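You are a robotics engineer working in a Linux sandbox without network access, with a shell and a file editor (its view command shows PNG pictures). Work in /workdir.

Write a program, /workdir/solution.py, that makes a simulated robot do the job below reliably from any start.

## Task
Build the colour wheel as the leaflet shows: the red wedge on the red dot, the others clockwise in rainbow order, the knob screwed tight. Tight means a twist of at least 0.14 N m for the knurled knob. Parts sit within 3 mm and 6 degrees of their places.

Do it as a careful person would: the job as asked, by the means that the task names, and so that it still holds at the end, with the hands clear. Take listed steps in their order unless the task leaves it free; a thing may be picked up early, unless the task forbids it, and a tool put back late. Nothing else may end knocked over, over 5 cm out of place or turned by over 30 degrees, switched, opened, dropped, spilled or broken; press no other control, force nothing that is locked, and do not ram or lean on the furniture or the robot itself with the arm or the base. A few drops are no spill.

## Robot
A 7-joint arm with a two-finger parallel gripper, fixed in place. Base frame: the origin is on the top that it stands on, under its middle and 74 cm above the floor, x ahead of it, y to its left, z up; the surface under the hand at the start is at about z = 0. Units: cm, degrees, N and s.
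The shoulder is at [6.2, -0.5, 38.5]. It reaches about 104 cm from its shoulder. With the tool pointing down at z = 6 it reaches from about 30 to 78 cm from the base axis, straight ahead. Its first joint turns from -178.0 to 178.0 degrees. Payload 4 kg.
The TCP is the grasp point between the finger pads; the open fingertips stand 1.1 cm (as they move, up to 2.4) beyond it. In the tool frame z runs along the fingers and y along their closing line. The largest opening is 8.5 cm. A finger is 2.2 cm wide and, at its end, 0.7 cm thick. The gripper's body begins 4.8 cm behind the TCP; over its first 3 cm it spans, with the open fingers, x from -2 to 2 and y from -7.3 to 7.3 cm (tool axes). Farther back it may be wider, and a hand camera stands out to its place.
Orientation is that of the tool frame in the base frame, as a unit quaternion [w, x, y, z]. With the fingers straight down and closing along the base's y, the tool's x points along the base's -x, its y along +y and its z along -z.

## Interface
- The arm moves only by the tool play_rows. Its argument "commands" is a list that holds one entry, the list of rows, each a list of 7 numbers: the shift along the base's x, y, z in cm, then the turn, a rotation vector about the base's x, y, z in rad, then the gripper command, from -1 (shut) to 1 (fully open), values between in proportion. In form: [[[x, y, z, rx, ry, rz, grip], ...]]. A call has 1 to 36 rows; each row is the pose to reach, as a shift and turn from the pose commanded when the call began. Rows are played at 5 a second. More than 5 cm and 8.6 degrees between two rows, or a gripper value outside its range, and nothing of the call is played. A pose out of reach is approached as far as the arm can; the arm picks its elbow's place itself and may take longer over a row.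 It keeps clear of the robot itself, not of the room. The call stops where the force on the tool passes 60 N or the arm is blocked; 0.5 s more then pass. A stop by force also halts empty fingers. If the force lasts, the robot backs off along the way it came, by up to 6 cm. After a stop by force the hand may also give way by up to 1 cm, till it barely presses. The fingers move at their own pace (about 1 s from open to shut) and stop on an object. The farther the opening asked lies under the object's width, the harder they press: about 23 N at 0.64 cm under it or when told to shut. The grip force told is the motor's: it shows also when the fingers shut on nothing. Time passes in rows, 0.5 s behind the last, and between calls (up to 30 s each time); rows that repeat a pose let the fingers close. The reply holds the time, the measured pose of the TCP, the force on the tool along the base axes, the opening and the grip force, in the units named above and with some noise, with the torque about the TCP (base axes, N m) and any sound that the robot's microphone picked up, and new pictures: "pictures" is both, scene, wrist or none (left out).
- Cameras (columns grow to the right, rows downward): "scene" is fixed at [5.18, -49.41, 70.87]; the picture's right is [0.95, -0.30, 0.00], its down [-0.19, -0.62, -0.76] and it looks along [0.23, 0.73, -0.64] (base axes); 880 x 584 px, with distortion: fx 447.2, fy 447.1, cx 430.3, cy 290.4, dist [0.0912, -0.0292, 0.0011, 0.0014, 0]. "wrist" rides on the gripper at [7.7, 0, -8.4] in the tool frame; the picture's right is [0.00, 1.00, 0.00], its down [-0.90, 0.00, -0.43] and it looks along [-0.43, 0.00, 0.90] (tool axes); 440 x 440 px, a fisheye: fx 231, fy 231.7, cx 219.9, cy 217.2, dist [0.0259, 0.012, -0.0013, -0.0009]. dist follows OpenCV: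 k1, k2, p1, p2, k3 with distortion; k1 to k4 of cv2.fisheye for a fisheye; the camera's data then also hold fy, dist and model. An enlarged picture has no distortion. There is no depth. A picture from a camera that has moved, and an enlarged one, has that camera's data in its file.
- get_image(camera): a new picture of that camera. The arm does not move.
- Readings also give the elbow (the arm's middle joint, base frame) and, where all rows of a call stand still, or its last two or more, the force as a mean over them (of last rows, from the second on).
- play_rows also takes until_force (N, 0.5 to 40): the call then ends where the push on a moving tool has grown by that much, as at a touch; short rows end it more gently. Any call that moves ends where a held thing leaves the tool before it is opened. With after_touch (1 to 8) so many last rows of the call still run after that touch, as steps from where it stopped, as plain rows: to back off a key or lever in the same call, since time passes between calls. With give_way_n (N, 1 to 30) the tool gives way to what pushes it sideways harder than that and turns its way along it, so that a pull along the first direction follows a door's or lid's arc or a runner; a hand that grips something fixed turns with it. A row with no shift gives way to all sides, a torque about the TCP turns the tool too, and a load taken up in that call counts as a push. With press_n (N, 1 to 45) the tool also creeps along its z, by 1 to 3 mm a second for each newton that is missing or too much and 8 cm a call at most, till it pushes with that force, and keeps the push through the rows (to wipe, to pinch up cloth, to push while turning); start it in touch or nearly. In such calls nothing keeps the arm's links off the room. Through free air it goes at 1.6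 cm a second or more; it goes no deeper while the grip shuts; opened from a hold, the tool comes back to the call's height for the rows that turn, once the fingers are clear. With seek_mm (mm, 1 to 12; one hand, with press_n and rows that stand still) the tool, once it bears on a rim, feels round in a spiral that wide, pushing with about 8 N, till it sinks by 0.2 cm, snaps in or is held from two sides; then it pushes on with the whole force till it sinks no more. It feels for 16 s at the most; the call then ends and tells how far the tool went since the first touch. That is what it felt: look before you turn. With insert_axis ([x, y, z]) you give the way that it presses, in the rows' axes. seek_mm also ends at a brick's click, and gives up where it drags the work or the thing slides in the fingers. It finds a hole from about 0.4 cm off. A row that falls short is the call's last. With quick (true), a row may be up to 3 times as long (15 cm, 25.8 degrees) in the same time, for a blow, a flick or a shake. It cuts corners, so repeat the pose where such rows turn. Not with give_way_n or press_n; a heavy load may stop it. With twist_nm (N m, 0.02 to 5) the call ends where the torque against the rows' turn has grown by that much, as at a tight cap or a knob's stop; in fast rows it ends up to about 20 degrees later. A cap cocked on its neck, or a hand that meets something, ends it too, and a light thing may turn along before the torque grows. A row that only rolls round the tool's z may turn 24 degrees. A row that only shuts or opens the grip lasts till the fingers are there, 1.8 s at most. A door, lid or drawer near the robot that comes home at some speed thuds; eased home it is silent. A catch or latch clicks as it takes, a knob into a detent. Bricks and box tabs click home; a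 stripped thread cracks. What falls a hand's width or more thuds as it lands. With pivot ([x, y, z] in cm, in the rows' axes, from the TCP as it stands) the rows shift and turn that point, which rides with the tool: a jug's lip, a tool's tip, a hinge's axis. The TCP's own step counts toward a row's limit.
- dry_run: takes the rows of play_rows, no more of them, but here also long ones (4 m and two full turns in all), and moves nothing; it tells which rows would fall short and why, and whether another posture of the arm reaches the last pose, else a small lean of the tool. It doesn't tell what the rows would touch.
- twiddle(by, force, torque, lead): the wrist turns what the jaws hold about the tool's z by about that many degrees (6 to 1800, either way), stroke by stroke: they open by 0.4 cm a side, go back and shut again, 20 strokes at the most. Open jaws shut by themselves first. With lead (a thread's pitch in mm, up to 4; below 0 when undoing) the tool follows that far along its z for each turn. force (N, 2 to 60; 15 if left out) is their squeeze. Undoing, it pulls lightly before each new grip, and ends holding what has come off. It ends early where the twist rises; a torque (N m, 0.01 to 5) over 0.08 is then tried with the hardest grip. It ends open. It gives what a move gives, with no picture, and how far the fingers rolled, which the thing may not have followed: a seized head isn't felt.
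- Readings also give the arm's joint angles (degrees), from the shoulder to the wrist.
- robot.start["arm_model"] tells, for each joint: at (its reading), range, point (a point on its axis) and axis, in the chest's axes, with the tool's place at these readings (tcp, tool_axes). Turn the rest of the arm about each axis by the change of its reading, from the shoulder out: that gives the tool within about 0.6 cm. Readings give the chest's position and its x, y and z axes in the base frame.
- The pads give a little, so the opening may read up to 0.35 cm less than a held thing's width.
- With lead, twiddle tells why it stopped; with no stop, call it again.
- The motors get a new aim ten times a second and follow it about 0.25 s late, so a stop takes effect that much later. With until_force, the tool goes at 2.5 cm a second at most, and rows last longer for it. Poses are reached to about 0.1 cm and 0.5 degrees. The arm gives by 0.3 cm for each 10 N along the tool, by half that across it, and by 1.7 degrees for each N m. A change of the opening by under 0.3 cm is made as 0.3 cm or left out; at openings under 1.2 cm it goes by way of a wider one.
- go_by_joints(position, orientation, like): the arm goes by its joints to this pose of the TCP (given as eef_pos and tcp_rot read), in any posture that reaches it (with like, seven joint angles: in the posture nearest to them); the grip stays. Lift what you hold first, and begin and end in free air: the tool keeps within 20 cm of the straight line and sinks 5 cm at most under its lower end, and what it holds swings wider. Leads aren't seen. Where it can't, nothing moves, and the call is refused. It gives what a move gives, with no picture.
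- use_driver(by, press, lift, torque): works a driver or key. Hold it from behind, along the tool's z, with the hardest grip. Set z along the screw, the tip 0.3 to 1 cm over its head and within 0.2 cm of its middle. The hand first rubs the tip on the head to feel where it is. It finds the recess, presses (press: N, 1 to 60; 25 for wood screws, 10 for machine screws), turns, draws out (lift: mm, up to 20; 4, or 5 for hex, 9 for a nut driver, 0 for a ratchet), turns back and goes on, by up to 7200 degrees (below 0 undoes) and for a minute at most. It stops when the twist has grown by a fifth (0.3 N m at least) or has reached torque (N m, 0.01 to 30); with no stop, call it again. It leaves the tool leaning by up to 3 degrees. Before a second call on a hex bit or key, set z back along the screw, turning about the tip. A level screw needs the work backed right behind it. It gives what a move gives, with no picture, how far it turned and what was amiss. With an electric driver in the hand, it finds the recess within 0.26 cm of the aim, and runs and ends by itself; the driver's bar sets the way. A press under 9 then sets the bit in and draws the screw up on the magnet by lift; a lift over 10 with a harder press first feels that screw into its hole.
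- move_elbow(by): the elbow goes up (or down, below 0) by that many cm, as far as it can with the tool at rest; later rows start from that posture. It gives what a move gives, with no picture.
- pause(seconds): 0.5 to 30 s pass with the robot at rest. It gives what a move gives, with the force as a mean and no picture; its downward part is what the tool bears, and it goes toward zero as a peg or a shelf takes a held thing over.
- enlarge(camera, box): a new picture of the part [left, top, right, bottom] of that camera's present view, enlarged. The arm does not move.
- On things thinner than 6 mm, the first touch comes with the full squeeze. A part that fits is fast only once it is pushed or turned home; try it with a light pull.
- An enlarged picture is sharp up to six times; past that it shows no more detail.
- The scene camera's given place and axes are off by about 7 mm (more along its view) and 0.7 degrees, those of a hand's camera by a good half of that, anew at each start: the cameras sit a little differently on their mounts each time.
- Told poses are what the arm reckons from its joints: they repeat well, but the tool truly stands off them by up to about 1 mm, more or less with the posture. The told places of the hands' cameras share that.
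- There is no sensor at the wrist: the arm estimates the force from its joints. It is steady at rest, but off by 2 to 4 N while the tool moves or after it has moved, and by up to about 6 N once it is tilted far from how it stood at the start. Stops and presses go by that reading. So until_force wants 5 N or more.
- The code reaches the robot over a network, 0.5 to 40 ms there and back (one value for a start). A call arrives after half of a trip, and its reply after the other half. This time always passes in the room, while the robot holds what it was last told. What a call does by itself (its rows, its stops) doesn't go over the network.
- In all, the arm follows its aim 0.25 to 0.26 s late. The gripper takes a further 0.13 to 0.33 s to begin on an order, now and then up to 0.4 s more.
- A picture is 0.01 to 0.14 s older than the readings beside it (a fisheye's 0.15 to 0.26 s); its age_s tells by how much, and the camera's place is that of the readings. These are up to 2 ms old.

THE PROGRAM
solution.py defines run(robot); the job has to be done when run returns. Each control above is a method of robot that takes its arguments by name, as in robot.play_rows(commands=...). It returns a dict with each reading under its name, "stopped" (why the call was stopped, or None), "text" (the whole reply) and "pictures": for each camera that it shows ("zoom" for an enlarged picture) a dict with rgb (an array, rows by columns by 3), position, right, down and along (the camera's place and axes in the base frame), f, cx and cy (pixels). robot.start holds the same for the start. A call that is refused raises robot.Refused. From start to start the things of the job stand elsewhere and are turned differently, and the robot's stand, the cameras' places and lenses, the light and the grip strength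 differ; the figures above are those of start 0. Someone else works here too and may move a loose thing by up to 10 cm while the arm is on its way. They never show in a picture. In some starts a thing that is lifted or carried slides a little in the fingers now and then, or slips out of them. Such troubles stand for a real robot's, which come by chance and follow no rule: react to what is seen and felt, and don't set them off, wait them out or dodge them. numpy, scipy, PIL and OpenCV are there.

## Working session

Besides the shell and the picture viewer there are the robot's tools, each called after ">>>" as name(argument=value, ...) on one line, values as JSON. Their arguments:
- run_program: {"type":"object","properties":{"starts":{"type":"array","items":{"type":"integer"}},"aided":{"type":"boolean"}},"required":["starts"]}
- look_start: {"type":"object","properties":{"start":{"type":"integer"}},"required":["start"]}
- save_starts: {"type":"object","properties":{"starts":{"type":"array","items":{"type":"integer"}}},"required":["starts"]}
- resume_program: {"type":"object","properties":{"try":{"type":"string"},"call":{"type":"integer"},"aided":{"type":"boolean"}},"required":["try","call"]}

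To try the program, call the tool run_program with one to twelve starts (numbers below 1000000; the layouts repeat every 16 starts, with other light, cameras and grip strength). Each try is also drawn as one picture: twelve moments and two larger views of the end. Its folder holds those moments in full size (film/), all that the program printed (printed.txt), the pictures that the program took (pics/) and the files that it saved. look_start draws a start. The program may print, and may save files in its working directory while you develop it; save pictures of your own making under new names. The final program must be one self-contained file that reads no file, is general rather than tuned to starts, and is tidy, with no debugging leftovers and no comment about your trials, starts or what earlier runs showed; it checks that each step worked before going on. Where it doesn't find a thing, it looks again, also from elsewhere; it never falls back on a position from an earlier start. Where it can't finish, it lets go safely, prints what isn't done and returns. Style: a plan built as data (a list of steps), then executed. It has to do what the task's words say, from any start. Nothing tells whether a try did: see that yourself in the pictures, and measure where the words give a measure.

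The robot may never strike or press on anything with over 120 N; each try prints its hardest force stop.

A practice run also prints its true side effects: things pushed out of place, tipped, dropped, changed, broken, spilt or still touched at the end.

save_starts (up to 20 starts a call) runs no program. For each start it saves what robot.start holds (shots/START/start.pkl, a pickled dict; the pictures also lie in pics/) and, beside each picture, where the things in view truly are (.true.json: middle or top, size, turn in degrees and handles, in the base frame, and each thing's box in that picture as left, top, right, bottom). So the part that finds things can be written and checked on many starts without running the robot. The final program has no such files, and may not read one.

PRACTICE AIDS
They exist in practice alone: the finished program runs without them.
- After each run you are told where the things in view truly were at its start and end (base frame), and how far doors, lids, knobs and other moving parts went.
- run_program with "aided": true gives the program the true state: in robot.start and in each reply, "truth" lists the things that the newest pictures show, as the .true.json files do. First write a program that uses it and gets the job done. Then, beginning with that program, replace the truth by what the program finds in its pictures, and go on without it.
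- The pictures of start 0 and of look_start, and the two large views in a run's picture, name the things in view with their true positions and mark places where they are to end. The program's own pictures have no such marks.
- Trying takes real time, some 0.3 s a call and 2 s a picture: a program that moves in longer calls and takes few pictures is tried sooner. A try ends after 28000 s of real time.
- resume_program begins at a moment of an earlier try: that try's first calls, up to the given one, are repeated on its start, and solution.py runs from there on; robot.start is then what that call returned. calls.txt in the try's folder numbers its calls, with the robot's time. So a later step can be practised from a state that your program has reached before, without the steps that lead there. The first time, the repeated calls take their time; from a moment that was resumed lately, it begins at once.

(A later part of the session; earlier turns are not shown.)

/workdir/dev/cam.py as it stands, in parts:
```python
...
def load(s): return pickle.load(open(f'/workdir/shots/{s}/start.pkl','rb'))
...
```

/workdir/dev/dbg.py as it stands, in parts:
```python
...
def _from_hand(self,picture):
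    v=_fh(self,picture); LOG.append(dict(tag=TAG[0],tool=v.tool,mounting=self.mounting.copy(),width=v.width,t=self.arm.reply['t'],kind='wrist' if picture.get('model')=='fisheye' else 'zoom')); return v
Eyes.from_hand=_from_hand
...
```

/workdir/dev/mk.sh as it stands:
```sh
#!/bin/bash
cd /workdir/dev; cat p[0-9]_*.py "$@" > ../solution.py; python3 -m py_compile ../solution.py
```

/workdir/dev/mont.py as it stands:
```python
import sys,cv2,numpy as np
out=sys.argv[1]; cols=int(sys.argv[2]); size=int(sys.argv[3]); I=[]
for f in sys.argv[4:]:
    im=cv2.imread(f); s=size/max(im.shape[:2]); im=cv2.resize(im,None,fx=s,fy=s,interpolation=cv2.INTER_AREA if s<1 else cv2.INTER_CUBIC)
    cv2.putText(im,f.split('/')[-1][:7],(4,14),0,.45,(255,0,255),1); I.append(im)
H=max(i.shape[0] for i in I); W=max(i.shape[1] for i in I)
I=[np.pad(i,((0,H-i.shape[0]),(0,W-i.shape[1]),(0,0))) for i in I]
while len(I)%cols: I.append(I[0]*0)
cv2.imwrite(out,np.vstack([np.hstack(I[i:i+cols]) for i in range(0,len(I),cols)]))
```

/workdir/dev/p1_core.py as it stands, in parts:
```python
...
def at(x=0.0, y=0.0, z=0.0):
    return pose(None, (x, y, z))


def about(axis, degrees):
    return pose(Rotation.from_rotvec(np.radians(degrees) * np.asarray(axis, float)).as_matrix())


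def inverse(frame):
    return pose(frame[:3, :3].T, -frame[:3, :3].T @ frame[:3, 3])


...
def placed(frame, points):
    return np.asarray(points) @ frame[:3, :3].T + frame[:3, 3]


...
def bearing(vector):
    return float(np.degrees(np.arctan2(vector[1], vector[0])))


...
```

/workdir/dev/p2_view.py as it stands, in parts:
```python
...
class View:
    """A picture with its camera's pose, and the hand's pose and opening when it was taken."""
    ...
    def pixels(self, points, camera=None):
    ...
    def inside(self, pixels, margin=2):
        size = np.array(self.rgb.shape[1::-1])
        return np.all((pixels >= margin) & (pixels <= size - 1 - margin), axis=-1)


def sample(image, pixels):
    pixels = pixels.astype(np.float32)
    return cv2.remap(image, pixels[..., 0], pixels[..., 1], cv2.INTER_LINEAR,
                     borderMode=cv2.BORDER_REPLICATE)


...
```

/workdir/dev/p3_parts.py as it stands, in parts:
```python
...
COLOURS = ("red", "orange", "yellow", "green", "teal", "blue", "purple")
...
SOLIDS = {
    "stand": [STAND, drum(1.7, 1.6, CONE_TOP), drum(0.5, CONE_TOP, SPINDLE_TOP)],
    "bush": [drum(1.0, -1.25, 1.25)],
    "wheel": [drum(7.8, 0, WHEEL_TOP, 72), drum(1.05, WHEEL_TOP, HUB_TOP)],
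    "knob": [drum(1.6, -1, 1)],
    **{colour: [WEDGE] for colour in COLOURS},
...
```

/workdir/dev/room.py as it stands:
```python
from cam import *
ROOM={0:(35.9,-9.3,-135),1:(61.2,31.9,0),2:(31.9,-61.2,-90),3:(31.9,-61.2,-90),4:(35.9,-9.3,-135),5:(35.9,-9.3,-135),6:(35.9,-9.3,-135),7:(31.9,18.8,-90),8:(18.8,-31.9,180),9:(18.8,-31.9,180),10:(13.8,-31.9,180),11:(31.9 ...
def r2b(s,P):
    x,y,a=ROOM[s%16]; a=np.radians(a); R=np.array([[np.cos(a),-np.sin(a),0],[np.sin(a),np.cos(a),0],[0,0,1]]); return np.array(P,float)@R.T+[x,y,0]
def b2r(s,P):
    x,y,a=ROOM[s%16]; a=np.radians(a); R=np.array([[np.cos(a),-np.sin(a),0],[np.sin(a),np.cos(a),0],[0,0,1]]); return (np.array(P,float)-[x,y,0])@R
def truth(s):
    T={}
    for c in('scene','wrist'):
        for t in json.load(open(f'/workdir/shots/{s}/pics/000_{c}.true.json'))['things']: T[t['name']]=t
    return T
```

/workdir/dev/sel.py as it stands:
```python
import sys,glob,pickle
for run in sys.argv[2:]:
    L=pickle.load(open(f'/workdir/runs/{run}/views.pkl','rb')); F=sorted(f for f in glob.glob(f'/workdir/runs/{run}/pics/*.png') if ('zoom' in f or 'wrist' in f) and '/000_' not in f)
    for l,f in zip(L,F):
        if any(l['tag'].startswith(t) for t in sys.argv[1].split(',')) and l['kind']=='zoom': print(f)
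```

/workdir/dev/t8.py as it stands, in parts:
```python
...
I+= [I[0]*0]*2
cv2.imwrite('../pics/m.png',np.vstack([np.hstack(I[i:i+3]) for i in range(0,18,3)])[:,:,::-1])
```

>>> run_program(starts=[0,3,4,6,7,8,9,10,11,12,14,15], aided=true)

```text
start 0: the program ran to its end; ended at 58 s after 36 calls; force stops 0; side effects: none; picture: runs/015_start0/film.png
truly, at the start (base frame, cm): spindle stand middle [49.0, 17.3, 4.6], turned -54.0 degrees; brass bush middle [72.3, 43.6, 1.3], turned 49.0 degrees; pocket wheel middle [73.3, 24.3, 2.5], turned -84.0 degrees; red wedge middle [37.6, -16.4, 2.2], turned -132.0 degrees; orange wedge middle [45.8, -4.1, 2.2], turned -131.0 degrees; yellow wedge middle [45.0, -20.5, 1.7], turned 44.0 degrees; green wedge middle [38.3, 5.9, 1.9], turned 170.0 degrees; teal wedge middle [39.6, -25.9, 1.7], turned 116.0 degrees; blue wedge middle [27.4, -11.4, 2.2], turned -144.0 degrees; purple wedge middle [35.9, -9.3, 2.2], turned -132.0 degrees; knurled knob middle [56.5, 28.8, 2.2], turned 142.0 degrees; wheel board middle [70.4, 27.0, 0.6], turned -134.0 degrees
truly, at the end (base frame, cm): spindle stand middle [49.0, 17.3, 4.6], turned -54.0 degrees; brass bush middle [72.3, 43.6, 1.3], turned 49.0 degrees; pocket wheel middle [73.3, 24.3, 2.5], turned -84.0 degrees; red wedge middle [37.6, -16.4, 2.2], turned -132.0 degrees; orange wedge middle [45.8, -4.1, 2.2], turned -131.0 degrees; yellow wedge middle [45.0, -20.5, 1.7], turned 44.0 degrees; green wedge middle [38.3, 5.9, 1.9], turned 170.0 degrees; teal wedge middle [39.6, -25.9, 1.7], turned 116.0 degrees; blue wedge middle [27.4, -11.4, 2.2], turned -144.0 degrees; purple wedge middle [35.9, -9.3, 2.2], turned -132.0 degrees; knurled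 knob middle [56.5, 28.8, 2.2], turned 142.0 degrees; wheel board middle [70.4, 27.0, 0.6], turned -134.0 degrees; blue t-shirt middle [97.2, 35.2, 3.5], its own corners (two of the hem, then the upper outer ends) [[91.8, 41.2, 0.2], [98.5, 37.1, 0.1], [91.4, 27.1, 0.1], [98.1, 44.6, 0.3]], the middle of its top edge [100.0, 25.0, 0.2], 17% lying open; colour wheel leaflet middle [72.3, -9.6, 13.3], turned -137.0 degrees

start 3: the program ran to its end; ended at 64 s after 31 calls; force stops 0; side effects: none; picture: runs/015_start3/film.png
truly, at the start (base frame, cm): spindle stand middle [28.0, -34.2, 4.6], turned 82.0 degrees; brass bush middle [14.9, -3.5, 1.3], turned 3.0 degrees; pocket wheel middle [36.9, -8.7, 2.5], turned 92.0 degrees; red wedge middle [36.4, -68.7, 2.2], turned -82.0 degrees; orange wedge middle [24.4, -61.1, 2.2], turned -165.0 degrees; yellow wedge middle [44.7, -68.7, 2.2], turned 87.0 degrees; green wedge middle [16.6, -51.3, 1.0], turned 79.0 degrees; teal wedge middle [36.4, -53.7, 2.2], turned -80.0 degrees; blue wedge middle [27.4, -68.7, 2.2], turned -99.0 degrees; purple wedge middle [31.9, -61.2, 2.2], turned -87.0 degrees; knurled knob middle [22.9, -19.4, 2.2], turned -4.0 degrees; wedge board middle [32.0, -61.2, 0.6], turned -90.0 degrees
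truly, at the end (base frame, cm): spindle stand middle [28.0, -34.2, 4.6], turned 82.0 degrees; brass bush middle [14.9, -3.5, 1.3], turned 3.0 degrees; pocket wheel middle [36.9, -8.7, 2.5], turned 92.0 degrees; red wedge middle [36.4, -68.7, 2.2], turned -82.0 degrees; orange wedge middle [24.4, -61.1, 2.2], turned -165.0 degrees; yellow wedge middle [44.7, -68.7, 2.2], turned 87.0 degrees; green wedge middle [16.6, -51.3, 1.0], turned 79.0 degrees; teal wedge middle [36.4, -53.7, 2.2], turned -80.0 degrees; blue wedge middle [27.4, -68.7, 2.2], turned -99.0 degrees; purple wedge middle [31.9, -61.2, 2.2], turned -87.0 degrees; knurled knob middle [26.7, -13.7, 2.2], turned 1.0 degrees; wheel board middle [32.6, -10.3, 0.6], turned -92.0 degrees; blue t-shirt middle [43.8, 13.6, 3.5], its own corners (two of the hem, then the upper outer ends) [[35.8, 14.1, 0.2], [43.4, 15.9, 0.1], [45.5, 3.7, 0.1], [37.8, 20.9, 0.3]], the middle of its top edge [53.1, 8.3, 0.2], 17% lying open; colour wheel leaflet middle [58.0, -37.7, 13.3], turned -92.0 degrees

start 4: the program ran to its end; ended at 60 s after 33 calls; force stops 0; side effects: none; picture: runs/015_start4/film.png
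truly, at the start (base frame, cm): spindle stand middle [45.7, 14.2, 4.6], turned 36.0 degrees; brass bush middle [75.4, 39.5, 1.3], turned 107.0 degrees; pocket wheel middle [74.0, 21.0, 2.5], turned -118.0 degrees; red wedge middle [33.8, -17.8, 2.2], turned -127.0 degrees; orange wedge middle [40.5, 0.4, 2.2], turned 65.0 degrees; yellow wedge middle [44.1, -17.0, 2.2], turned -15.0 degrees; green wedge middle [32.3, 8.1, 1.6], turned 178.0 degrees; teal wedge middle [47.0, -6.1, 2.2], turned 116.0 degrees; blue wedge middle [27.4, -11.4, 2.2], turned -144.0 degrees; purple wedge middle [38.0, -9.4, 2.2], turned 35.0 degrees; knurled knob middle [59.3, 34.3, 1.2], turned -22.0 degrees; colour wheel leaflet middle [73.4, -9.4, 13.3], turned -135.0 degrees; wedge board middle [35.9, -9.3, 0.6], turned -135.0 degrees; wheel board middle [71.2, 26.1, 0.6], turned -135.0 degrees
truly, at the end (base frame, cm): spindle stand middle [45.7, 14.2, 4.6], turned 36.0 degrees; brass bush middle [75.4, 39.5, 1.3], turned 107.0 degrees; pocket wheel middle [74.0, 21.0, 2.5], turned -118.0 degrees; red wedge middle [33.8, -17.8, 2.2], turned -127.0 degrees; orange wedge middle [40.5, 0.4, 2.2], turned 65.0 degrees; yellow wedge middle [44.1, -17.0, 2.2], turned -15.0 degrees; green wedge middle [32.3, 8.1, 1.6], turned 178.0 degrees; teal wedge middle [47.0, -6.1, 2.2], turned 116.0 degrees; blue wedge middle [27.4, -11.4, 2.2], turned -144.0 degrees; purple wedge middle [38.0, -9.4, 2.2], turned 35.0 degrees; knurled knob middle [59.3, 34.3, 1.2], turned -22.0 degrees; wheel board middle [71.2, 26.1, 0.6], turned -135.0 degrees; blue t-shirt middle [97.2, 35.2, 3.5], its own corners (two of the hem, then the upper outer ends) [[91.8, 41.2, 0.2], [98.5, 37.1, 0.1], [91.4, 27.1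, 0.1], [98.1, 44.6, 0.3]], the middle of its top edge [100.0, 25.0, 0.2], 17% lying open; colour wheel leaflet middle [73.4, -9.4, 13.3], turned -135.0 degrees

start 6: the program ran to its end; ended at 55 s after 31 calls; force stops 0; side effects: none; picture: runs/015_start6/film.png
truly, at the start (base frame, cm): spindle stand middle [50.0, 12.4, 4.6], turned 56.0 degrees; brass bush middle [66.3, 38.5, 2.5], turned -21.0 degrees; pocket wheel middle [75.0, 28.6, 2.5], turned 57.0 degrees; red wedge middle [33.8, -17.8, 2.2], turned -127.0 degrees; orange wedge middle [39.8, -0.2, 2.2], turned 152.0 degrees; yellow wedge middle [44.8, -16.3, 2.2], turned -101.0 degrees; green wedge middle [31.9, 2.1, 2.2], turned 41.0 degrees; teal wedge middle [47.3, -7.2, 2.2], turned -58.0 degrees; blue wedge middle [27.4, -11.4, 2.2], turned -144.0 degrees; purple wedge middle [36.5, -7.8, 2.2], turned 114.0 degrees; knurled knob middle [57.8, 28.9, 2.2], turned 18.0 degrees
truly, at the end (base frame, cm): spindle stand middle [50.0, 12.4, 4.6], turned 56.0 degrees; brass bush middle [66.3, 38.5, 2.5], turned -21.0 degrees; pocket wheel middle [75.0, 28.6, 2.5], turned 57.0 degrees; red wedge middle [33.8, -17.8, 2.2], turned -127.0 degrees; orange wedge middle [39.8, -0.2, 2.2], turned 152.0 degrees; yellow wedge middle [44.8, -16.3, 2.2], turned -101.0 degrees; green wedge middle [31.9, 2.1, 2.2], turned 41.0 degrees; teal wedge middle [47.3, -7.2, 2.2], turned -58.0 degrees; blue wedge middle [27.4, -11.4, 2.2], turned -144.0 degrees; purple wedge middle [36.5, -7.8, 2.2], turned 114.0 degrees; knurled knob middle [57.8, 28.9, 2.2], turned 18.0 degrees; wheel board middle [71.6, 26.6, 0.6], turned -134.0 degrees; blue t-shirt middle [97.2, 35.2, 3.5], its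 own corners (two of the hem, then the upper outer ends) [[91.8, 41.2, 0.2], [98.5, 37.1, 0.1], [91.4, 27.1, 0.1], [98.1, 44.6, 0.3]], the middle of its top edge [100.0, 25.0, 0.2], 17% lying open; colour wheel leaflet middle [73.2, -9.2, 13.3], turned -135.0 degrees

start 7: the program ran to its end; ended at 56 s after 31 calls; force stops 0; side effects: none; picture: runs/015_start7/film.png
truly, at the start (base frame, cm): spindle stand middle [33.1, 45.5, 4.6], turned -10.0 degrees; brass bush middle [13.8, 69.5, 1.3], turned 139.0 degrees; pocket wheel middle [35.9, 68.8, 2.5], turned -40.0 degrees; red wedge middle [36.5, 11.3, 2.2], turned -82.0 degrees; orange wedge middle [28.1, 29.8, 2.2], turned -32.0 degrees; yellow wedge middle [44.3, 9.0, 2.2], turned -23.0 degrees; green wedge middle [23.2, 18.8, 2.2], turned -95.0 degrees; teal wedge middle [39.3, 27.5, 2.2], turned -136.0 degrees; blue wedge middle [27.5, 11.3, 2.2], turned -99.0 degrees; purple wedge middle [32.0, 18.8, 2.2], turned -87.0 degrees; knurled knob middle [20.0, 62.7, 2.2], turned -146.0 degrees
truly, at the end (base frame, cm): spindle stand middle [33.1, 45.5, 4.6], turned -10.0 degrees; brass bush middle [13.8, 69.5, 1.3], turned 139.0 degrees; pocket wheel middle [35.9, 68.8, 2.5], turned -40.0 degrees; red wedge middle [36.5, 11.3, 2.2], turned -82.0 degrees; orange wedge middle [28.1, 29.8, 2.2], turned -32.0 degrees; yellow wedge middle [44.3, 9.0, 2.2], turned -23.0 degrees; green wedge middle [23.2, 18.8, 2.2], turned -95.0 degrees; teal wedge middle [39.3, 27.5, 2.2], turned -136.0 degrees; blue wedge middle [27.5, 11.3, 2.2], turned -99.0 degrees; purple wedge middle [32.0, 18.8, 2.2], turned -87.0 degrees; knurled knob middle [20.0, 62.7, 2.2], turned -146.0 degrees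; wheel board middle [31.9, 68.8, 0.6], turned -90.0 degrees; blue t-shirt middle [43.9, 93.6, 3.5], its own corners (two of the hem, then the upper outer ends) [[35.8, 94.1, 0.2], [43.4, 95.9, 0.1], [45.5, 83.7, 0.1], [37.8, 100.9, 0.3]], the middle of its top edge [53.1, 88.3, 0.2], 17% lying open; colour wheel leaflet middle [58.5, 44.8, 13.3], turned -90.0 degrees

start 8: the program ran to its end; ended at 58 s after 32 calls; force stops 0; side effects: none; picture: runs/015_start8/film.png
truly, at the start (base frame, cm): spindle stand middle [44.5, -33.8, 4.6], turned 79.0 degrees; brass bush middle [79.1, -18.3, 1.3], turned -96.0 degrees; pocket wheel middle [73.0, -34.8, 2.5], turned -6.0 degrees; red wedge middle [11.3, -36.4, 2.2], turned -172.0 degrees; orange wedge middle [28.8, -21.3, 2.2], turned -37.0 degrees; yellow wedge middle [10.7, -46.4, 1.8], turned 99.0 degrees; green wedge middle [18.7, -20.8, 2.2], turned -3.0 degrees; teal wedge middle [18.7, -44.4, 2.2], turned -77.0 degrees; blue wedge middle [11.3, -27.4, 2.2], turned 171.0 degrees; purple wedge middle [18.8, -31.9, 2.2], turned -177.0 degrees; knurled knob middle [61.8, -20.2, 2.2], turned 175.0 degrees
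truly, at the end (base frame, cm): spindle stand middle [44.5, -33.8, 4.6], turned 79.0 degrees; brass bush middle [79.1, -18.3, 1.3], turned -96.0 degrees; pocket wheel middle [73.0, -34.8, 2.5], turned -6.0 degrees; red wedge middle [11.3, -36.4, 2.2], turned -172.0 degrees; orange wedge middle [28.8, -21.3, 2.2], turned -37.0 degrees; yellow wedge middle [10.7, -46.4, 1.8], turned 99.0 degrees; green wedge middle [18.7, -20.8, 2.2], turned -3.0 degrees; teal wedge middle [18.7, -44.4, 2.2], turned -77.0 degrees; blue wedge middle [11.3, -27.4, 2.2], turned 171.0 degrees; purple wedge middle [18.8, -31.9, 2.2], turned -177.0 degrees; knurled knob middle [61.8, -20.2, 2.2], turned 175.0 degrees; wheel board middle [68.8, -31.9, 0.6], turned -180.0 degrees; blue t-shirt middle [93.6, -43.8, 3.5], its own corners (two of the hem, then the upper outer ends) [[94.1, -35.7, 0.2], [95.9, -43.3, 0.1], [83.8, -45.4, 0.1], [100.9, -37.7, 0.3]], the middle of its top edge [88.4, -53.0, 0.2], 17% lying open; colour wheel leaflet middle [44.8, -58.5, 13.3], turned -180.0 degrees

start 9: the program ran to its end; ended at 54 s after 31 calls; force stops 0; side effects: none; picture: runs/015_start9/film.png
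truly, at the start (base frame, cm): spindle stand middle [43.4, -25.8, 4.6], turned 96.0 degrees; brass bush middle [77.4, -15.3, 1.3], turned 171.0 degrees; pocket wheel middle [73.8, -37.6, 2.5], turned -88.0 degrees; red wedge middle [13.3, -39.1, 2.2], turned 8.0 degrees; orange wedge middle [27.9, -25.9, 2.2], turned -4.0 degrees; yellow wedge middle [25.2, -44.1, 2.2], turned 19.0 degrees; green wedge middle [24.9, -19.5, 2.2], turned -176.0 degrees; teal wedge middle [26.3, -36.4, 2.2], turned -170.0 degrees; blue wedge middle [11.3, -27.4, 2.2], turned 171.0 degrees; purple wedge middle [18.8, -31.9, 2.2], turned -177.0 degrees; knurled knob middle [67.8, -21.3, 2.2], turned 2.0 degrees; wedge board middle [18.8, -32.0, 0.6], turned -180.0 degrees; colour wheel leaflet middle [44.8, -58.5, 13.3], turned -180.0 degrees
truly, at the end (base frame, cm): spindle stand middle [43.4, -25.8, 4.6], turned 96.0 degrees; brass bush middle [77.4, -15.3, 1.3], turned 171.0 degrees; pocket wheel middle [73.8, -37.6, 2.5], turned -88.0 degrees; red wedge middle [13.3, -39.1, 2.2], turned 8.0 degrees; orange wedge middle [27.9, -25.9, 2.2], turned -4.0 degrees; yellow wedge middle [25.2, -44.1, 2.2], turned 19.0 degrees; green wedge middle [24.9, -19.5, 2.2], turned -176.0 degrees; teal wedge middle [26.3, -36.4, 2.2], turned -170.0 degrees; blue wedge middle [11.3, -27.4, 2.2], turned 171.0 degrees; purple wedge middle [18.8, -31.9, 2.2], turned -177.0 degrees; knurled knob middle [67.8, -21.3, 2.2], turned 2.0 degrees; wheel board middle [70.1, -32.6, 0.6], turned -180.0 degrees; blue t-shirt middle [93.6, -43.8, 3.5], its own corners (two of the hem, then the upper outer ends) [[94.1, -35.7, 0.2], [95.9, -43.3, 0.1], [83.8, -45.4, 0.1], [100.9, -37.7, 0.3]], the middle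 of its top edge [88.4, -53.0, 0.2], 17% lying open; colour wheel leaflet middle [44.8, -58.5, 13.3], turned -180.0 degrees

start 10: the program ran to its end; ended at 60 s after 32 calls; force stops 0; side effects: none; picture: runs/015_start10/film.png
truly, at the start (base frame, cm): spindle stand middle [39.4, -25.8, 4.6], turned 151.0 degrees; brass bush middle [64.0, -15.5, 1.3], turned 6.0 degrees; pocket wheel middle [66.8, -35.7, 2.5], turned 75.0 degrees; red wedge middle [6.3, -36.4, 2.2], turned -172.0 degrees; orange wedge middle [24.9, -27.8, 2.2], turned -18.0 degrees; yellow wedge middle [13.8, -40.7, 2.2], turned -176.0 degrees; green wedge middle [13.8, -23.1, 2.2], turned 175.0 degrees; teal wedge middle [21.7, -39.5, 2.2], turned -24.0 degrees; blue wedge middle [6.3, -27.4, 2.2], turned 171.0 degrees; purple wedge middle [13.8, -31.9, 2.2], turned -177.0 degrees; knurled knob middle [62.6, -21.4, 2.2], turned -135.0 degrees; wheel board middle [63.8, -31.9, 0.6], turned -180.0 degrees
truly, at the end (base frame, cm): spindle stand middle [39.4, -25.8, 4.6], turned 151.0 degrees; brass bush middle [64.0, -15.5, 1.3], turned 6.0 degrees; pocket wheel middle [66.8, -35.7, 2.5], turned 75.0 degrees; red wedge middle [6.3, -36.4, 2.2], turned -172.0 degrees; orange wedge middle [24.9, -27.8, 2.2], turned -18.0 degrees; yellow wedge middle [13.8, -40.7, 2.2], turned -176.0 degrees; green wedge middle [13.8, -23.1, 2.2], turned 175.0 degrees; teal wedge middle [21.7, -39.5, 2.2], turned -24.0 degrees; blue wedge middle [6.3, -27.4, 2.2], turned 171.0 degrees; purple wedge middle [13.8, -31.9, 2.2], turned -177.0 degrees; knurled knob middle [62.6, -21.4, 2.2], turned -135.0 degrees; wheel board middle [63.8, -31.9, 0.6], turned -180.0 degrees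; blue t-shirt middle [88.6, -43.8, 3.5], its own corners (two of the hem, then the upper outer ends) [[89.1, -35.7, 0.2], [90.9, -43.3, 0.1], [78.8, -45.4, 0.1], [95.9, -37.7, 0.3]], the middle of its top edge [83.4, -53.0, 0.2], 17% lying open; colour wheel leaflet middle [39.8, -58.5, 13.3], turned -180.0 degrees

start 11: the program ran to its end; ended at 54 s after 31 calls; force stops 0; side effects: none; picture: runs/015_start11/film.png
truly, at the start (base frame, cm): spindle stand middle [21.4, 44.3, 4.6], turned 165.0 degrees; brass bush middle [17.6, 80.7, 1.3], turned 144.0 degrees; pocket wheel middle [36.4, 62.9, 2.5], turned 94.0 degrees; red wedge middle [35.7, 10.5, 2.2], turned -48.0 degrees; orange wedge middle [31.7, 30.3, 2.2], turned 121.0 degrees; yellow wedge middle [40.8, 18.8, 2.2], turned -86.0 degrees; green wedge middle [21.4, 19.7, 2.2], turned 88.0 degrees; teal wedge middle [39.5, 27.7, 2.2], turned -81.0 degrees; blue wedge middle [27.5, 11.3, 2.2], turned -99.0 degrees; purple wedge middle [32.0, 21.8, 2.2], turned -140.0 degrees; knurled knob middle [17.9, 64.2, 1.5], turned -57.0 degrees; wedge board middle [32.0, 18.8, 0.6], turned -90.0 degrees
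truly, at the end (base frame, cm): spindle stand middle [31.0, 46.1, 4.6], turned 164.0 degrees; brass bush middle [17.6, 80.7, 1.3], turned 144.0 degrees; pocket wheel middle [36.4, 62.9, 2.5], turned 94.0 degrees; red wedge middle [35.7, 10.5, 2.2], turned -48.0 degrees; orange wedge middle [31.7, 30.3, 2.2], turned 121.0 degrees; yellow wedge middle [40.8, 18.8, 2.2], turned -86.0 degrees; green wedge middle [21.4, 19.7, 2.2], turned 88.0 degrees; teal wedge middle [39.5, 27.7, 2.2], turned -81.0 degrees; blue wedge middle [27.5, 11.3, 2.2], turned -99.0 degrees; purple wedge middle [32.0, 21.8, 2.2], turned -140.0 degrees; knurled knob middle [17.9, 64.2, 1.5], turned -57.0 degrees; wheel board middle [31.9, 68.8, 0.6], turned -90.0 degrees; colour wheel leaflet middle [58.5, 44.8, 13.3], turned -90.0 degrees; blue t-shirt middle [43.9, 93.6, 3.5], its own corners (two of the hem, then the upper outer ends) [[35.8, 94.1, 0.2], [43.4, 95.9, 0.1], [45.5, 83.7, 0.1], [37.8, 100.9, 0.3]], the middle of its top edge [53.1, 88.3, 0.2], 17% lying open

start 12: the program ran to its end; ended at 61 s after 33 calls; force stops 0; side effects: none; picture: runs/015_start12/film.png
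truly, at the start (base frame, cm): spindle stand middle [54.2, 10.5, 4.6], turned -110.0 degrees; brass bush middle [64.4, 39.8, 1.3], turned 32.0 degrees; pocket wheel middle [72.7, 19.4, 2.5], turned -35.0 degrees; red wedge middle [33.8, -17.8, 2.2], turned -127.0 degrees; orange wedge middle [39.4, 2.1, 2.2], turned 47.0 degrees; yellow wedge middle [42.8, -22.7, 1.8], turned 144.0 degrees; green wedge middle [29.7, -3.1, 2.2], turned -140.0 degrees; teal wedge middle [44.4, -7.2, 2.2], turned -125.0 degrees; blue wedge middle [27.4, -11.4, 2.2], turned -144.0 degrees; purple wedge middle [35.9, -9.3, 2.2], turned -132.0 degrees; knurled knob middle [57.2, 29.2, 2.2], turned 94.0 degrees; colour wheel leaflet middle [72.2, -10.1, 13.3], turned -135.0 degrees; wedge board middle [35.9, -9.3, 0.6], turned -135.0 degrees; wheel board middle [71.2, 26.1, 0.6], turned -135.0 degrees
truly, at the end (base frame, cm): spindle stand middle [54.2, 10.5, 4.6], turned -110.0 degrees; brass bush middle [64.4, 39.8, 1.3], turned 32.0 degrees; pocket wheel middle [72.7, 19.4, 2.5], turned -35.0 degrees; red wedge middle [33.8, -17.8, 2.2], turned -127.0 degrees; orange wedge middle [39.4, 2.1, 2.2], turned 47.0 degrees; yellow wedge middle [42.8, -22.7, 1.8], turned 144.0 degrees; green wedge middle [29.7, -3.1, 2.2], turned -140.0 degrees; teal wedge middle [44.4, -7.2, 2.2], turned -125.0 degrees; blue wedge middle [27.4, -11.4, 2.2], turned -144.0 degrees; purple wedge middle [35.9, -9.3, 2.2], turned -132.0 degrees; knurled knob middle [57.2, 29.2, 2.2], turned 94.0 degrees; wheel board middle [71.2, 26.1, 0.6], turned -135.0 degrees; colour wheel leaflet middle [72.2, -10.1, 13.3], turned -135.0 degrees; blue t-shirt middle [97.2, 35.2, 3.5], its own corners (two of the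 hem, then the upper outer ends) [[91.8, 41.2, 0.2], [98.5, 37.1, 0.1], [91.4, 27.1, 0.1], [98.1, 44.6, 0.3]], the middle of its top edge [100.0, 25.0, 0.2], 17% lying open

start 14: the program ran to its end; ended at 59 s after 31 calls; force stops 0; side effects: none; picture: runs/015_start14/film.png
truly, at the start (base frame, cm): spindle stand middle [34.0, 45.2, 4.6], turned -160.0 degrees; brass bush middle [17.6, 79.4, 1.3], turned 120.0 degrees; pocket wheel middle [31.5, 73.1, 2.5], turned -175.0 degrees; red wedge middle [36.5, 11.3, 2.2], turned -82.0 degrees; orange wedge middle [29.6, 29.5, 2.2], turned -179.0 degrees; yellow wedge middle [43.3, 20.9, 2.2], turned 74.0 degrees; green wedge middle [21.6, 23.1, 2.2], turned 167.0 degrees; teal wedge middle [36.5, 26.3, 2.2], turned -80.0 degrees; blue wedge middle [27.5, 11.3, 2.2], turned -99.0 degrees; purple wedge middle [31.9, 18.8, 2.2], turned -87.0 degrees; knurled knob middle [19.5, 64.4, 2.2], turned 65.0 degrees
truly, at the end (base frame, cm): spindle stand middle [34.0, 45.2, 4.6], turned -160.0 degrees; brass bush middle [17.6, 79.4, 1.3], turned 120.0 degrees; pocket wheel middle [31.5, 73.1, 2.5], turned -175.0 degrees; red wedge middle [36.5, 11.3, 2.2], turned -82.0 degrees; orange wedge middle [29.6, 29.5, 2.2], turned -179.0 degrees; yellow wedge middle [43.3, 20.9, 2.2], turned 74.0 degrees; green wedge middle [21.6, 23.1, 2.2], turned 167.0 degrees; teal wedge middle [36.5, 26.3, 2.2], turned -80.0 degrees; blue wedge middle [27.5, 11.3, 2.2], turned -99.0 degrees; purple wedge middle [31.9, 18.8, 2.2], turned -87.0 degrees; knurled knob middle [19.5, 64.4, 2.2], turned 65.0 degrees; wheel board middle [31.9, 68.8, 0.6], turned -90.0 degrees; blue t-shirt middle [43.8, 93.6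, 3.5], its own corners (two of the hem, then the upper outer ends) [[35.8, 94.1, 0.2], [43.4, 95.9, 0.1], [45.5, 83.8, 0.1], [37.8, 100.9, 0.3]], the middle of its top edge [53.1, 88.3, 0.2], 17% lying open; colour wheel leaflet middle [57.9, 43.9, 13.3], turned -90.0 degrees

start 15: the program ran to its end; ended at 55 s after 31 calls; force stops 0; side effects: none; picture: runs/015_start15/film.png
truly, at the start (base frame, cm): spindle stand middle [53.6, 10.2, 4.6], turned 44.0 degrees; brass bush middle [74.6, 42.2, 1.3], turned 35.0 degrees; pocket wheel middle [74.0, 23.3, 2.5], turned -85.0 degrees; red wedge middle [33.8, -17.8, 2.2], turned -127.0 degrees; orange wedge middle [38.0, -0.8, 2.2], turned -141.0 degrees; yellow wedge middle [48.3, -9.7, 2.2], turned 87.0 degrees; green wedge middle [29.7, -3.1, 2.2], turned -140.0 degrees; teal wedge middle [38.3, -23.7, 2.2], turned -101.0 degrees; blue wedge middle [27.4, -11.4, 2.2], turned -144.0 degrees; purple wedge middle [35.9, -9.3, 2.2], turned -132.0 degrees; knurled knob middle [61.0, 31.9, 2.2], turned -40.0 degrees; wedge board middle [35.9, -9.3, 0.6], turned -135.0 degrees
truly, at the end (base frame, cm): spindle stand middle [53.6, 10.2, 4.6], turned 44.0 degrees; brass bush middle [74.6, 42.2, 1.3], turned 35.0 degrees; pocket wheel middle [74.0, 23.3, 2.5], turned -85.0 degrees; red wedge middle [33.8, -17.8, 2.2], turned -127.0 degrees; orange wedge middle [38.0, -0.8, 2.2], turned -141.0 degrees; yellow wedge middle [48.3, -9.7, 2.2], turned 87.0 degrees; green wedge middle [29.7, -3.1, 2.2], turned -140.0 degrees; teal wedge middle [38.3, -23.7, 2.2], turned -101.0 degrees; blue wedge middle [27.4, -11.4, 2.2], turned -144.0 degrees; purple wedge middle [35.9, -9.3, 2.2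], turned -132.0 degrees; knurled knob middle [61.0, 31.9, 2.2], turned -40.0 degrees; wheel board middle [71.2, 26.1, 0.6], turned -135.0 degrees; blue t-shirt middle [97.2, 35.2, 3.5], its own corners (two of the hem, then the upper outer ends) [[91.8, 41.2, 0.2], [98.5, 37.1, 0.1], [91.4, 27.1, 0.1], [98.1, 44.6, 0.3]], the middle of its top edge [100.0, 25.0, 0.2], 17% lying open; colour wheel leaflet middle [73.0, -9.7, 13.3], turned -135.0 degrees
```

```bash
cd /workdir/dev; cat > data.py <<'E'
import sys,glob,json,pickle,importlib.util,types,time
import numpy as np,cv2
src=''.join(open(f).read() for f in sorted(glob.glob('/workdir/dev/p[0-9]_*.py')))
open('/workdir/dev/_all.py','w').write(src); sys.path.insert(0,'/workdir/dev')
from _all import *
from room import ROOM,truth,load
np.set_printoptions(precision=2,suppress=True,linewidth=200)
RUN={s:(f'009_start{s}' if s in(1,2,5,13) else f'015_start{s}') for s in range(16)}
def views(run,tags=None,kind='zoom'):
    L=pickle.load(open(f'/workdir/runs/{run}/views.pkl','rb')); F=sorted(f for f in glob.glob(f'/workdir/runs/{run}/pics/*.png') if ('zoom' in f or 'wrist' in f) and '/000_' not in f); out=[]
    for l,f in zip(L,F):
        if l['kind']==kind and (tags is None or any(l['tag'].startswith(t) for t in tags.split(','))):
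            p=json.load(open(f.replace('.png','.json'))); p['rgb']=cv2.imread(f)[:,:,::-1].copy()
            v=View(p,l['tool']@l['mounting'],l['tool'],l['width']); v.tag=l['tag']; v.mounting=l['mounting']; v.file=f; v.log=l; out.append(v)
    return out
def key(n): return n.split()[0] if 'wedge' in n else n.split()[-1]
def parts(s):
    P={}
    for n,t in truth(s).items():
        k=key(n)
        if k in SOLIDS and 'board' not in n:
            c=np.array(t['centre']); c[2]+={'stand':-4.62,'wheel':-1.3}.get(k,0); P[k]=at(*c)@about(Z,t['yaw']+90),t['tilt']
    return P
def bench_frame(s): x,y,a=ROOM[s%16]; return at(x,y)@about(Z,a)
def sheet(ims,cols,size=300,out='/workdir/pics/m.png'):
    I=[cv2.resize(i,(size,size*i.shape[0]//i.shape[1]),interpolation=cv2.INTER_AREA) for i in ims]
    I=[np.dstack([i]*3) if i.ndim==2 else i for i in I]
    while len(I)%cols: I.append(I[0]*0)
    cv2.imwrite(out,np.vstack([np.hstack(I[i:i+cols]) for i in range(0,len(I),cols)])[:,:,::-1])
E
cat > t10.py <<'E'
from data import *
import matplotlib; matplotlib.use('Agg'); import matplotlib.pyplot as plt
fig,ax=plt.subplots(1,2,figsize=(16,8))
def lc(c): c=np.log(np.array(c,float)+8); return np.array([(c[0]-c[1])/2**.5,(c[0]+c[1]-2*c[2])/6**.5])
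for s in range(16):
    P=parts(s); B=bench_frame(s)
    for v in views(RUN[s],'wedges,left'):
        def col(p):
            u=v.pixels(p)
            return sample(v.smooth,u.reshape(1,1,2))[0,0] if v.inside(u) else None
        t=col(placed(B,[-33,-14,0])); 
        if t is None: t=col(placed(B,[-16,-3,0]))
        items=[(c,P[c][0][:3,3]+Z) for c in COLOURS]+[('brown',placed(B,[x,y,1.2])) for x,y in((9,-11),(-3,-6),(0,4),(-56,-6),(-44,-5))]+[('k',P['bush'][0][:3,3]+.7*X+1.25*Z),('k',P['bush'][0][:3,3]),('magenta',placed(P['wheel'][0],[5.2,0,.5])),('gray',placed(P['stand'][0],[4,0,1.6]))]
        for c,p in items:
            q=col(p)
            if q is None: continue
            ax[0].plot(*lc(q),'.',color=c if c!='yellow' else 'gold')
            if t is not None: ax[1].plot(*(lc(q)-lc(t)),'.',color=c if c!='yellow' else 'gold')
        if t is not None: ax[0].plot(*lc(t),'x',color='gray')
for a in ax: a.grid(); a.set_aspect('equal')
plt.tight_layout(); plt.savefig('../pics/m.png',dpi=90)
E
python3 t10.py
```

```text
Traceback (most recent call last):
  File "/workdir/dev/t10.py", line 2, in <module>
    import matplotlib; matplotlib.use('Agg'); import matplotlib.pyplot as plt
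    ^^^^^^^^^^^^^^^^^
ModuleNotFoundError: No module named 'matplotlib'
```

View /workdir/pics/m.png

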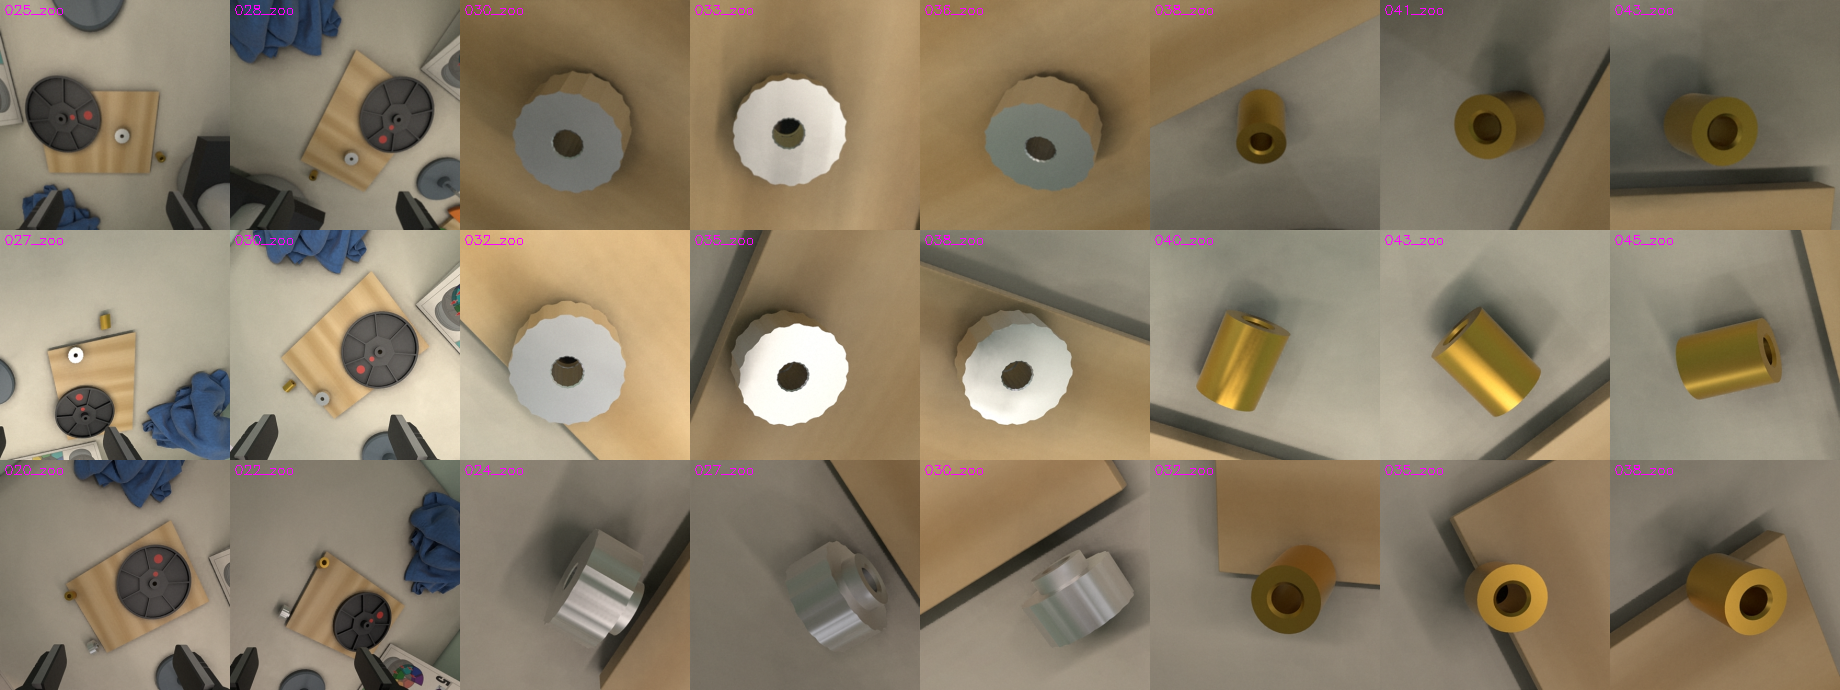

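```bash
cd /workdir/dev; cat > t10.py <<'E'
from data import *
from PIL import ImageColor
I=[np.full((700,600,3),255,np.uint8) for _ in range(2)]
def px(q): return int(250+q[0]*220),int(420-q[1]*220)
for im in I:
    for g in np.arange(-2,2.1,.5):
        cv2.line(im,px((g,-2)),px((g,2)),(200,)*3 if g else (0,0,0)); cv2.line(im,px((-2,g)),px((2,g)),(200,)*3 if g else (0,0,0))
def lc(c): c=np.log(np.array(c,float)+8); return np.array([(c[0]-c[1])/2**.5,(c[0]+c[1]-2*c[2])/6**.5])
for s in range(16):
    P=parts(s); B=bench_frame(s)
    for v in views(RUN[s],'wedges,left'):
        def col(p):
            u=v.pixels(p)
            return sample(v.smooth,u.reshape(1,1,2))[0,0] if v.inside(u) else None
        t=col(placed(B,[-33,-14,0])); 
        if t is None: t=col(placed(B,[-16,-3,0]))
        items=[(c,P[c][0][:3,3]+Z) for c in COLOURS]+[('tan',placed(B,[x,y,1.2])) for x,y in((9,-11),(-3,-6),(0,4),(-56,-6),(-44,-5))]+[('black',P['bush'][0][:3,3]+.7*X+1.25*Z),('black',P['bush'][0][:3,3]),('magenta',placed(P['wheel'][0],[5.2,0,.5])),('gray',placed(P['stand'][0],[4,0,1.6]))]
        for c,p in items:
            q=col(p)
            if q is None: continue
            k=ImageColor.getrgb(c if c!='yellow' else 'gold'); cv2.circle(I[0],px(lc(q)),2,k,-1)
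            if t is not None: cv2.circle(I[1],px(lc(q)-lc(t)),2,k,-1)
        if t is not None: cv2.circle(I[0],px(lc(t)),2,(0,255,255),-1)
sheet(I,2,600)
E
python3 t10.py
```

```text
(no output)
```

View /workdir/pics/m.png

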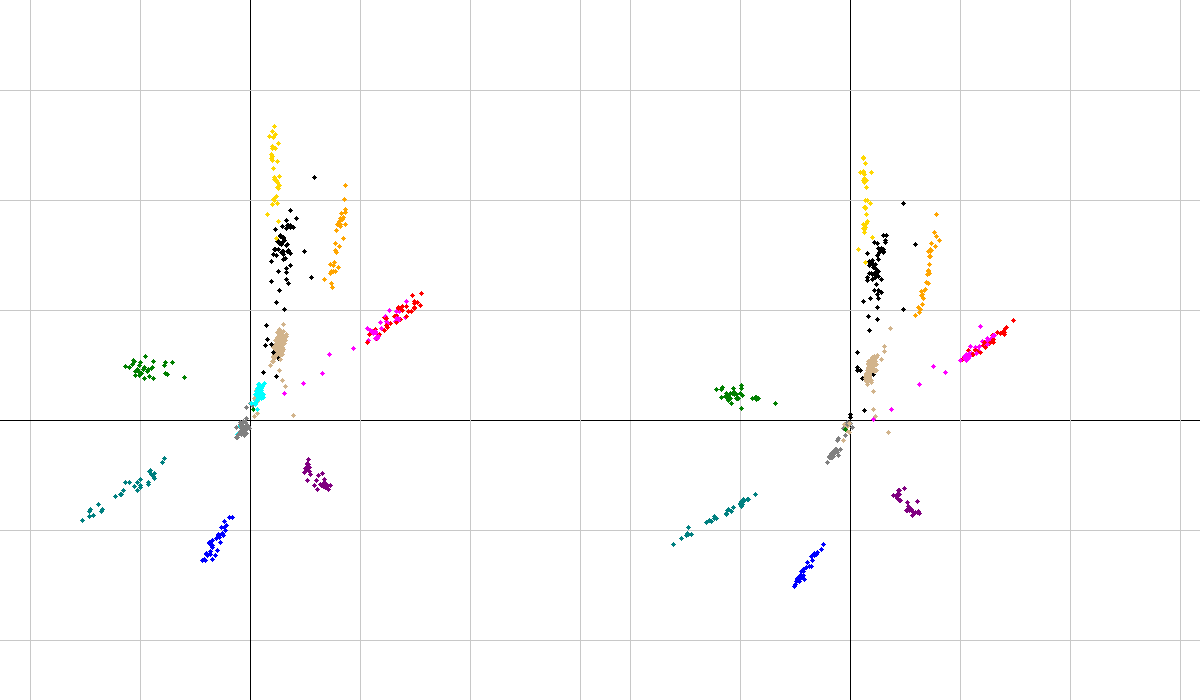

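```bash
cd /workdir/dev; cat > t11.py <<'E'
from data import *
import collections
D=collections.defaultdict(list)
for s in range(16):
    B=inverse(bench_frame(s))
    for n,t in truth(s).items():
        if key(n) not in SOLIDS or 'board' in n: D[n].append((s,*placed(B,t['centre']).round(1)[:2],(t['yaw']-ROOM[s][2]+180)%360-180)); D[n+' size']=t['size'],t['foot_top_z']
for n,v in D.items():
    if 'size' in n: print('   ',v)
    else: a=np.array(v); print(n,len(a),a[:,1:].min(0),a[:,1:].max(0))
for s in range(16):
    B=inverse(bench_frame(s)); P=parts(s)
    print(s,[(c[0],*placed(B,P[c][0][:3,3])[:2].round(0).astype(int).tolist(),round((bearing((B@P[c][0])[:3,0])))) for c in COLOURS if placed(B,P[c][0][:3,3])[0]>7.6])
E
python3 t11.py; cd ..; python3 dev/mont.py pics/m.png 4 440 $(python3 dev/sel.py wedges 015_start7 015_start0 015_start8 015_start15)
```

```text
Traceback (most recent call last):
  File "/workdir/dev/t11.py", line 7, in <module>
    if key(n) not in SOLIDS or 'board' in n: D[n].append((s,*placed(B,t['centre']).round(1)[:2],(t['yaw']-ROOM[s][2]+180)%360-180)); D[n+' size']=t['size'],t['foot_top_z']
                                                                                                 ~^^^^^^^
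KeyError: 'yaw'
```

View /workdir/pics/m.png

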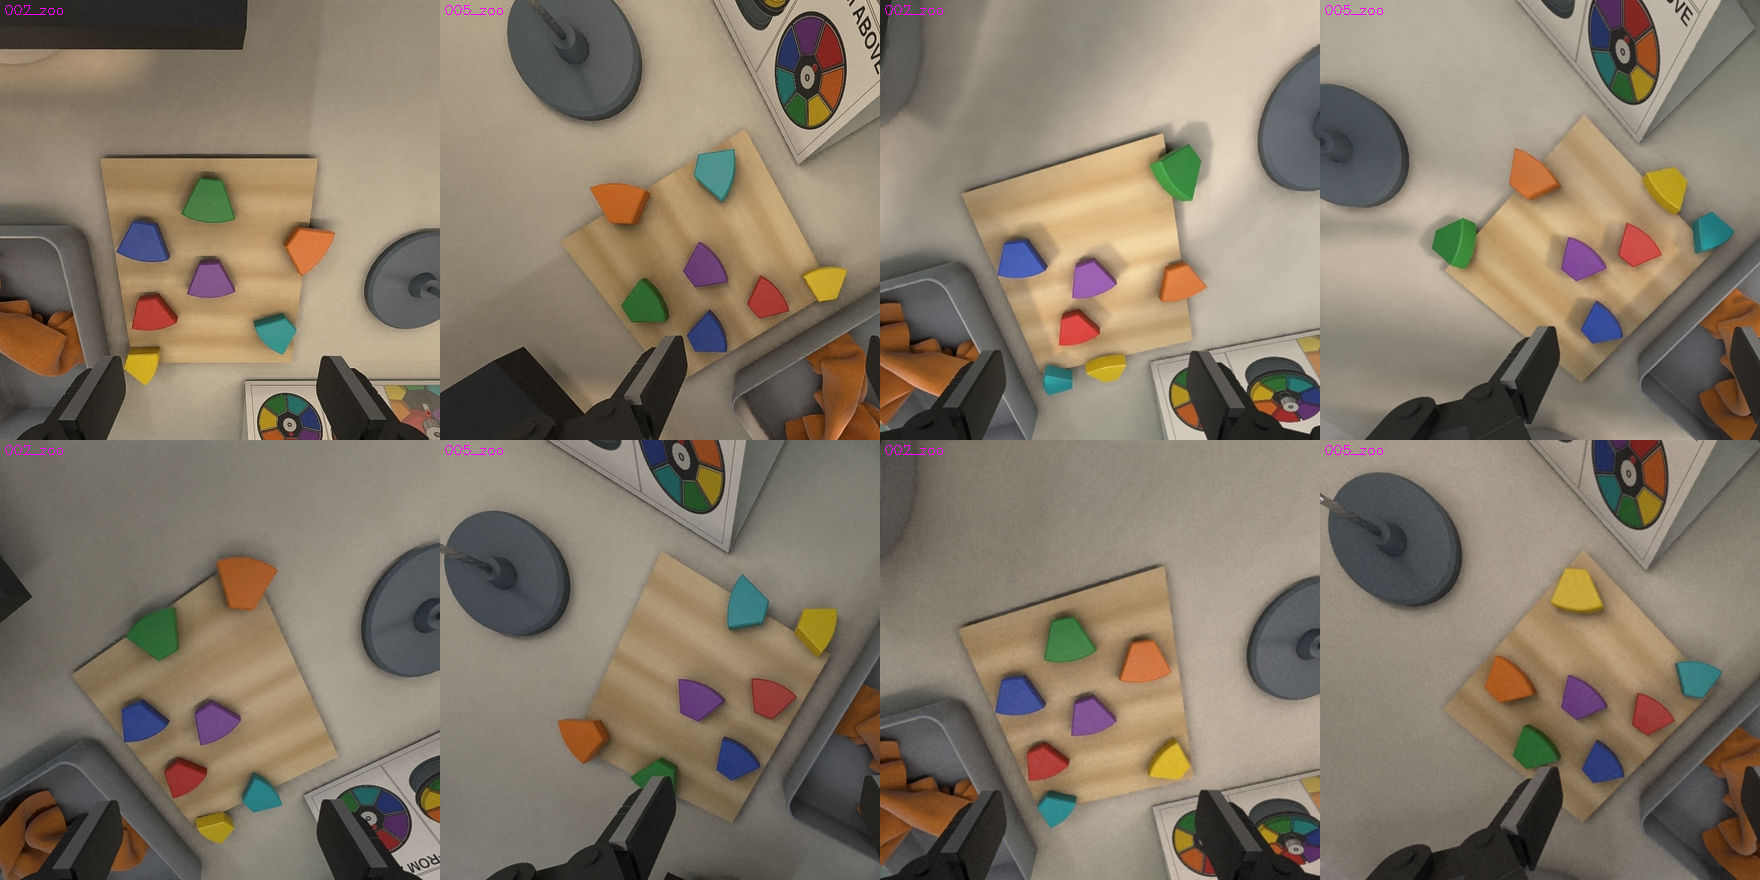

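```bash
cd /workdir/dev; sed -i "s/t\['yaw'\]-ROOM/t.get('yaw',0)-ROOM/; s/t\['size'\],t\['foot_top_z'\]/t.get('size'),t.get('foot_top_z')/" t11.py; python3 t11.py
```

```text
wheel board 6 [-50.1  -1.3   0. ] [-50.   0.   1.]
    ([19.0, 26.0, 1.2], [0.0, 1.2])
colour wheel leaflet 5 [-27.9  26.2  -1. ] [-25.1  26.6   0. ]
    ([42.0, 19.3, 26.5], [0.0, 26.5])
wedge board 9 [0. 0. 0.] [0.  0.1 0. ]
    ([23.0, 26.0, 1.2], [0.0, 1.2])
rag tub 1 [23.7  8.   0. ] [23.7  8.   0. ]
    ([18.0, 28.0, 7.0], [0.0, 7.0])
polishing cloth 1 [ 27.4   6.  135. ] [ 27.4   6.  135. ]
    (None, None)
0 [('t', 9, 14, -19)]
1 [('t', 9, 11, 86)]
2 [('y', 9, 14, 59)]
3 []
4 []
5 [('r', 8, 6, -144), ('y', 9, 15, 12)]
6 []
7 [('y', 10, 12, 157)]
8 [('y', 8, 15, 9)]
9 []
10 []
11 [('r', 8, 4, 132)]
12 []
13 []
14 []
15 [('t', 8, 12, 124)]
```

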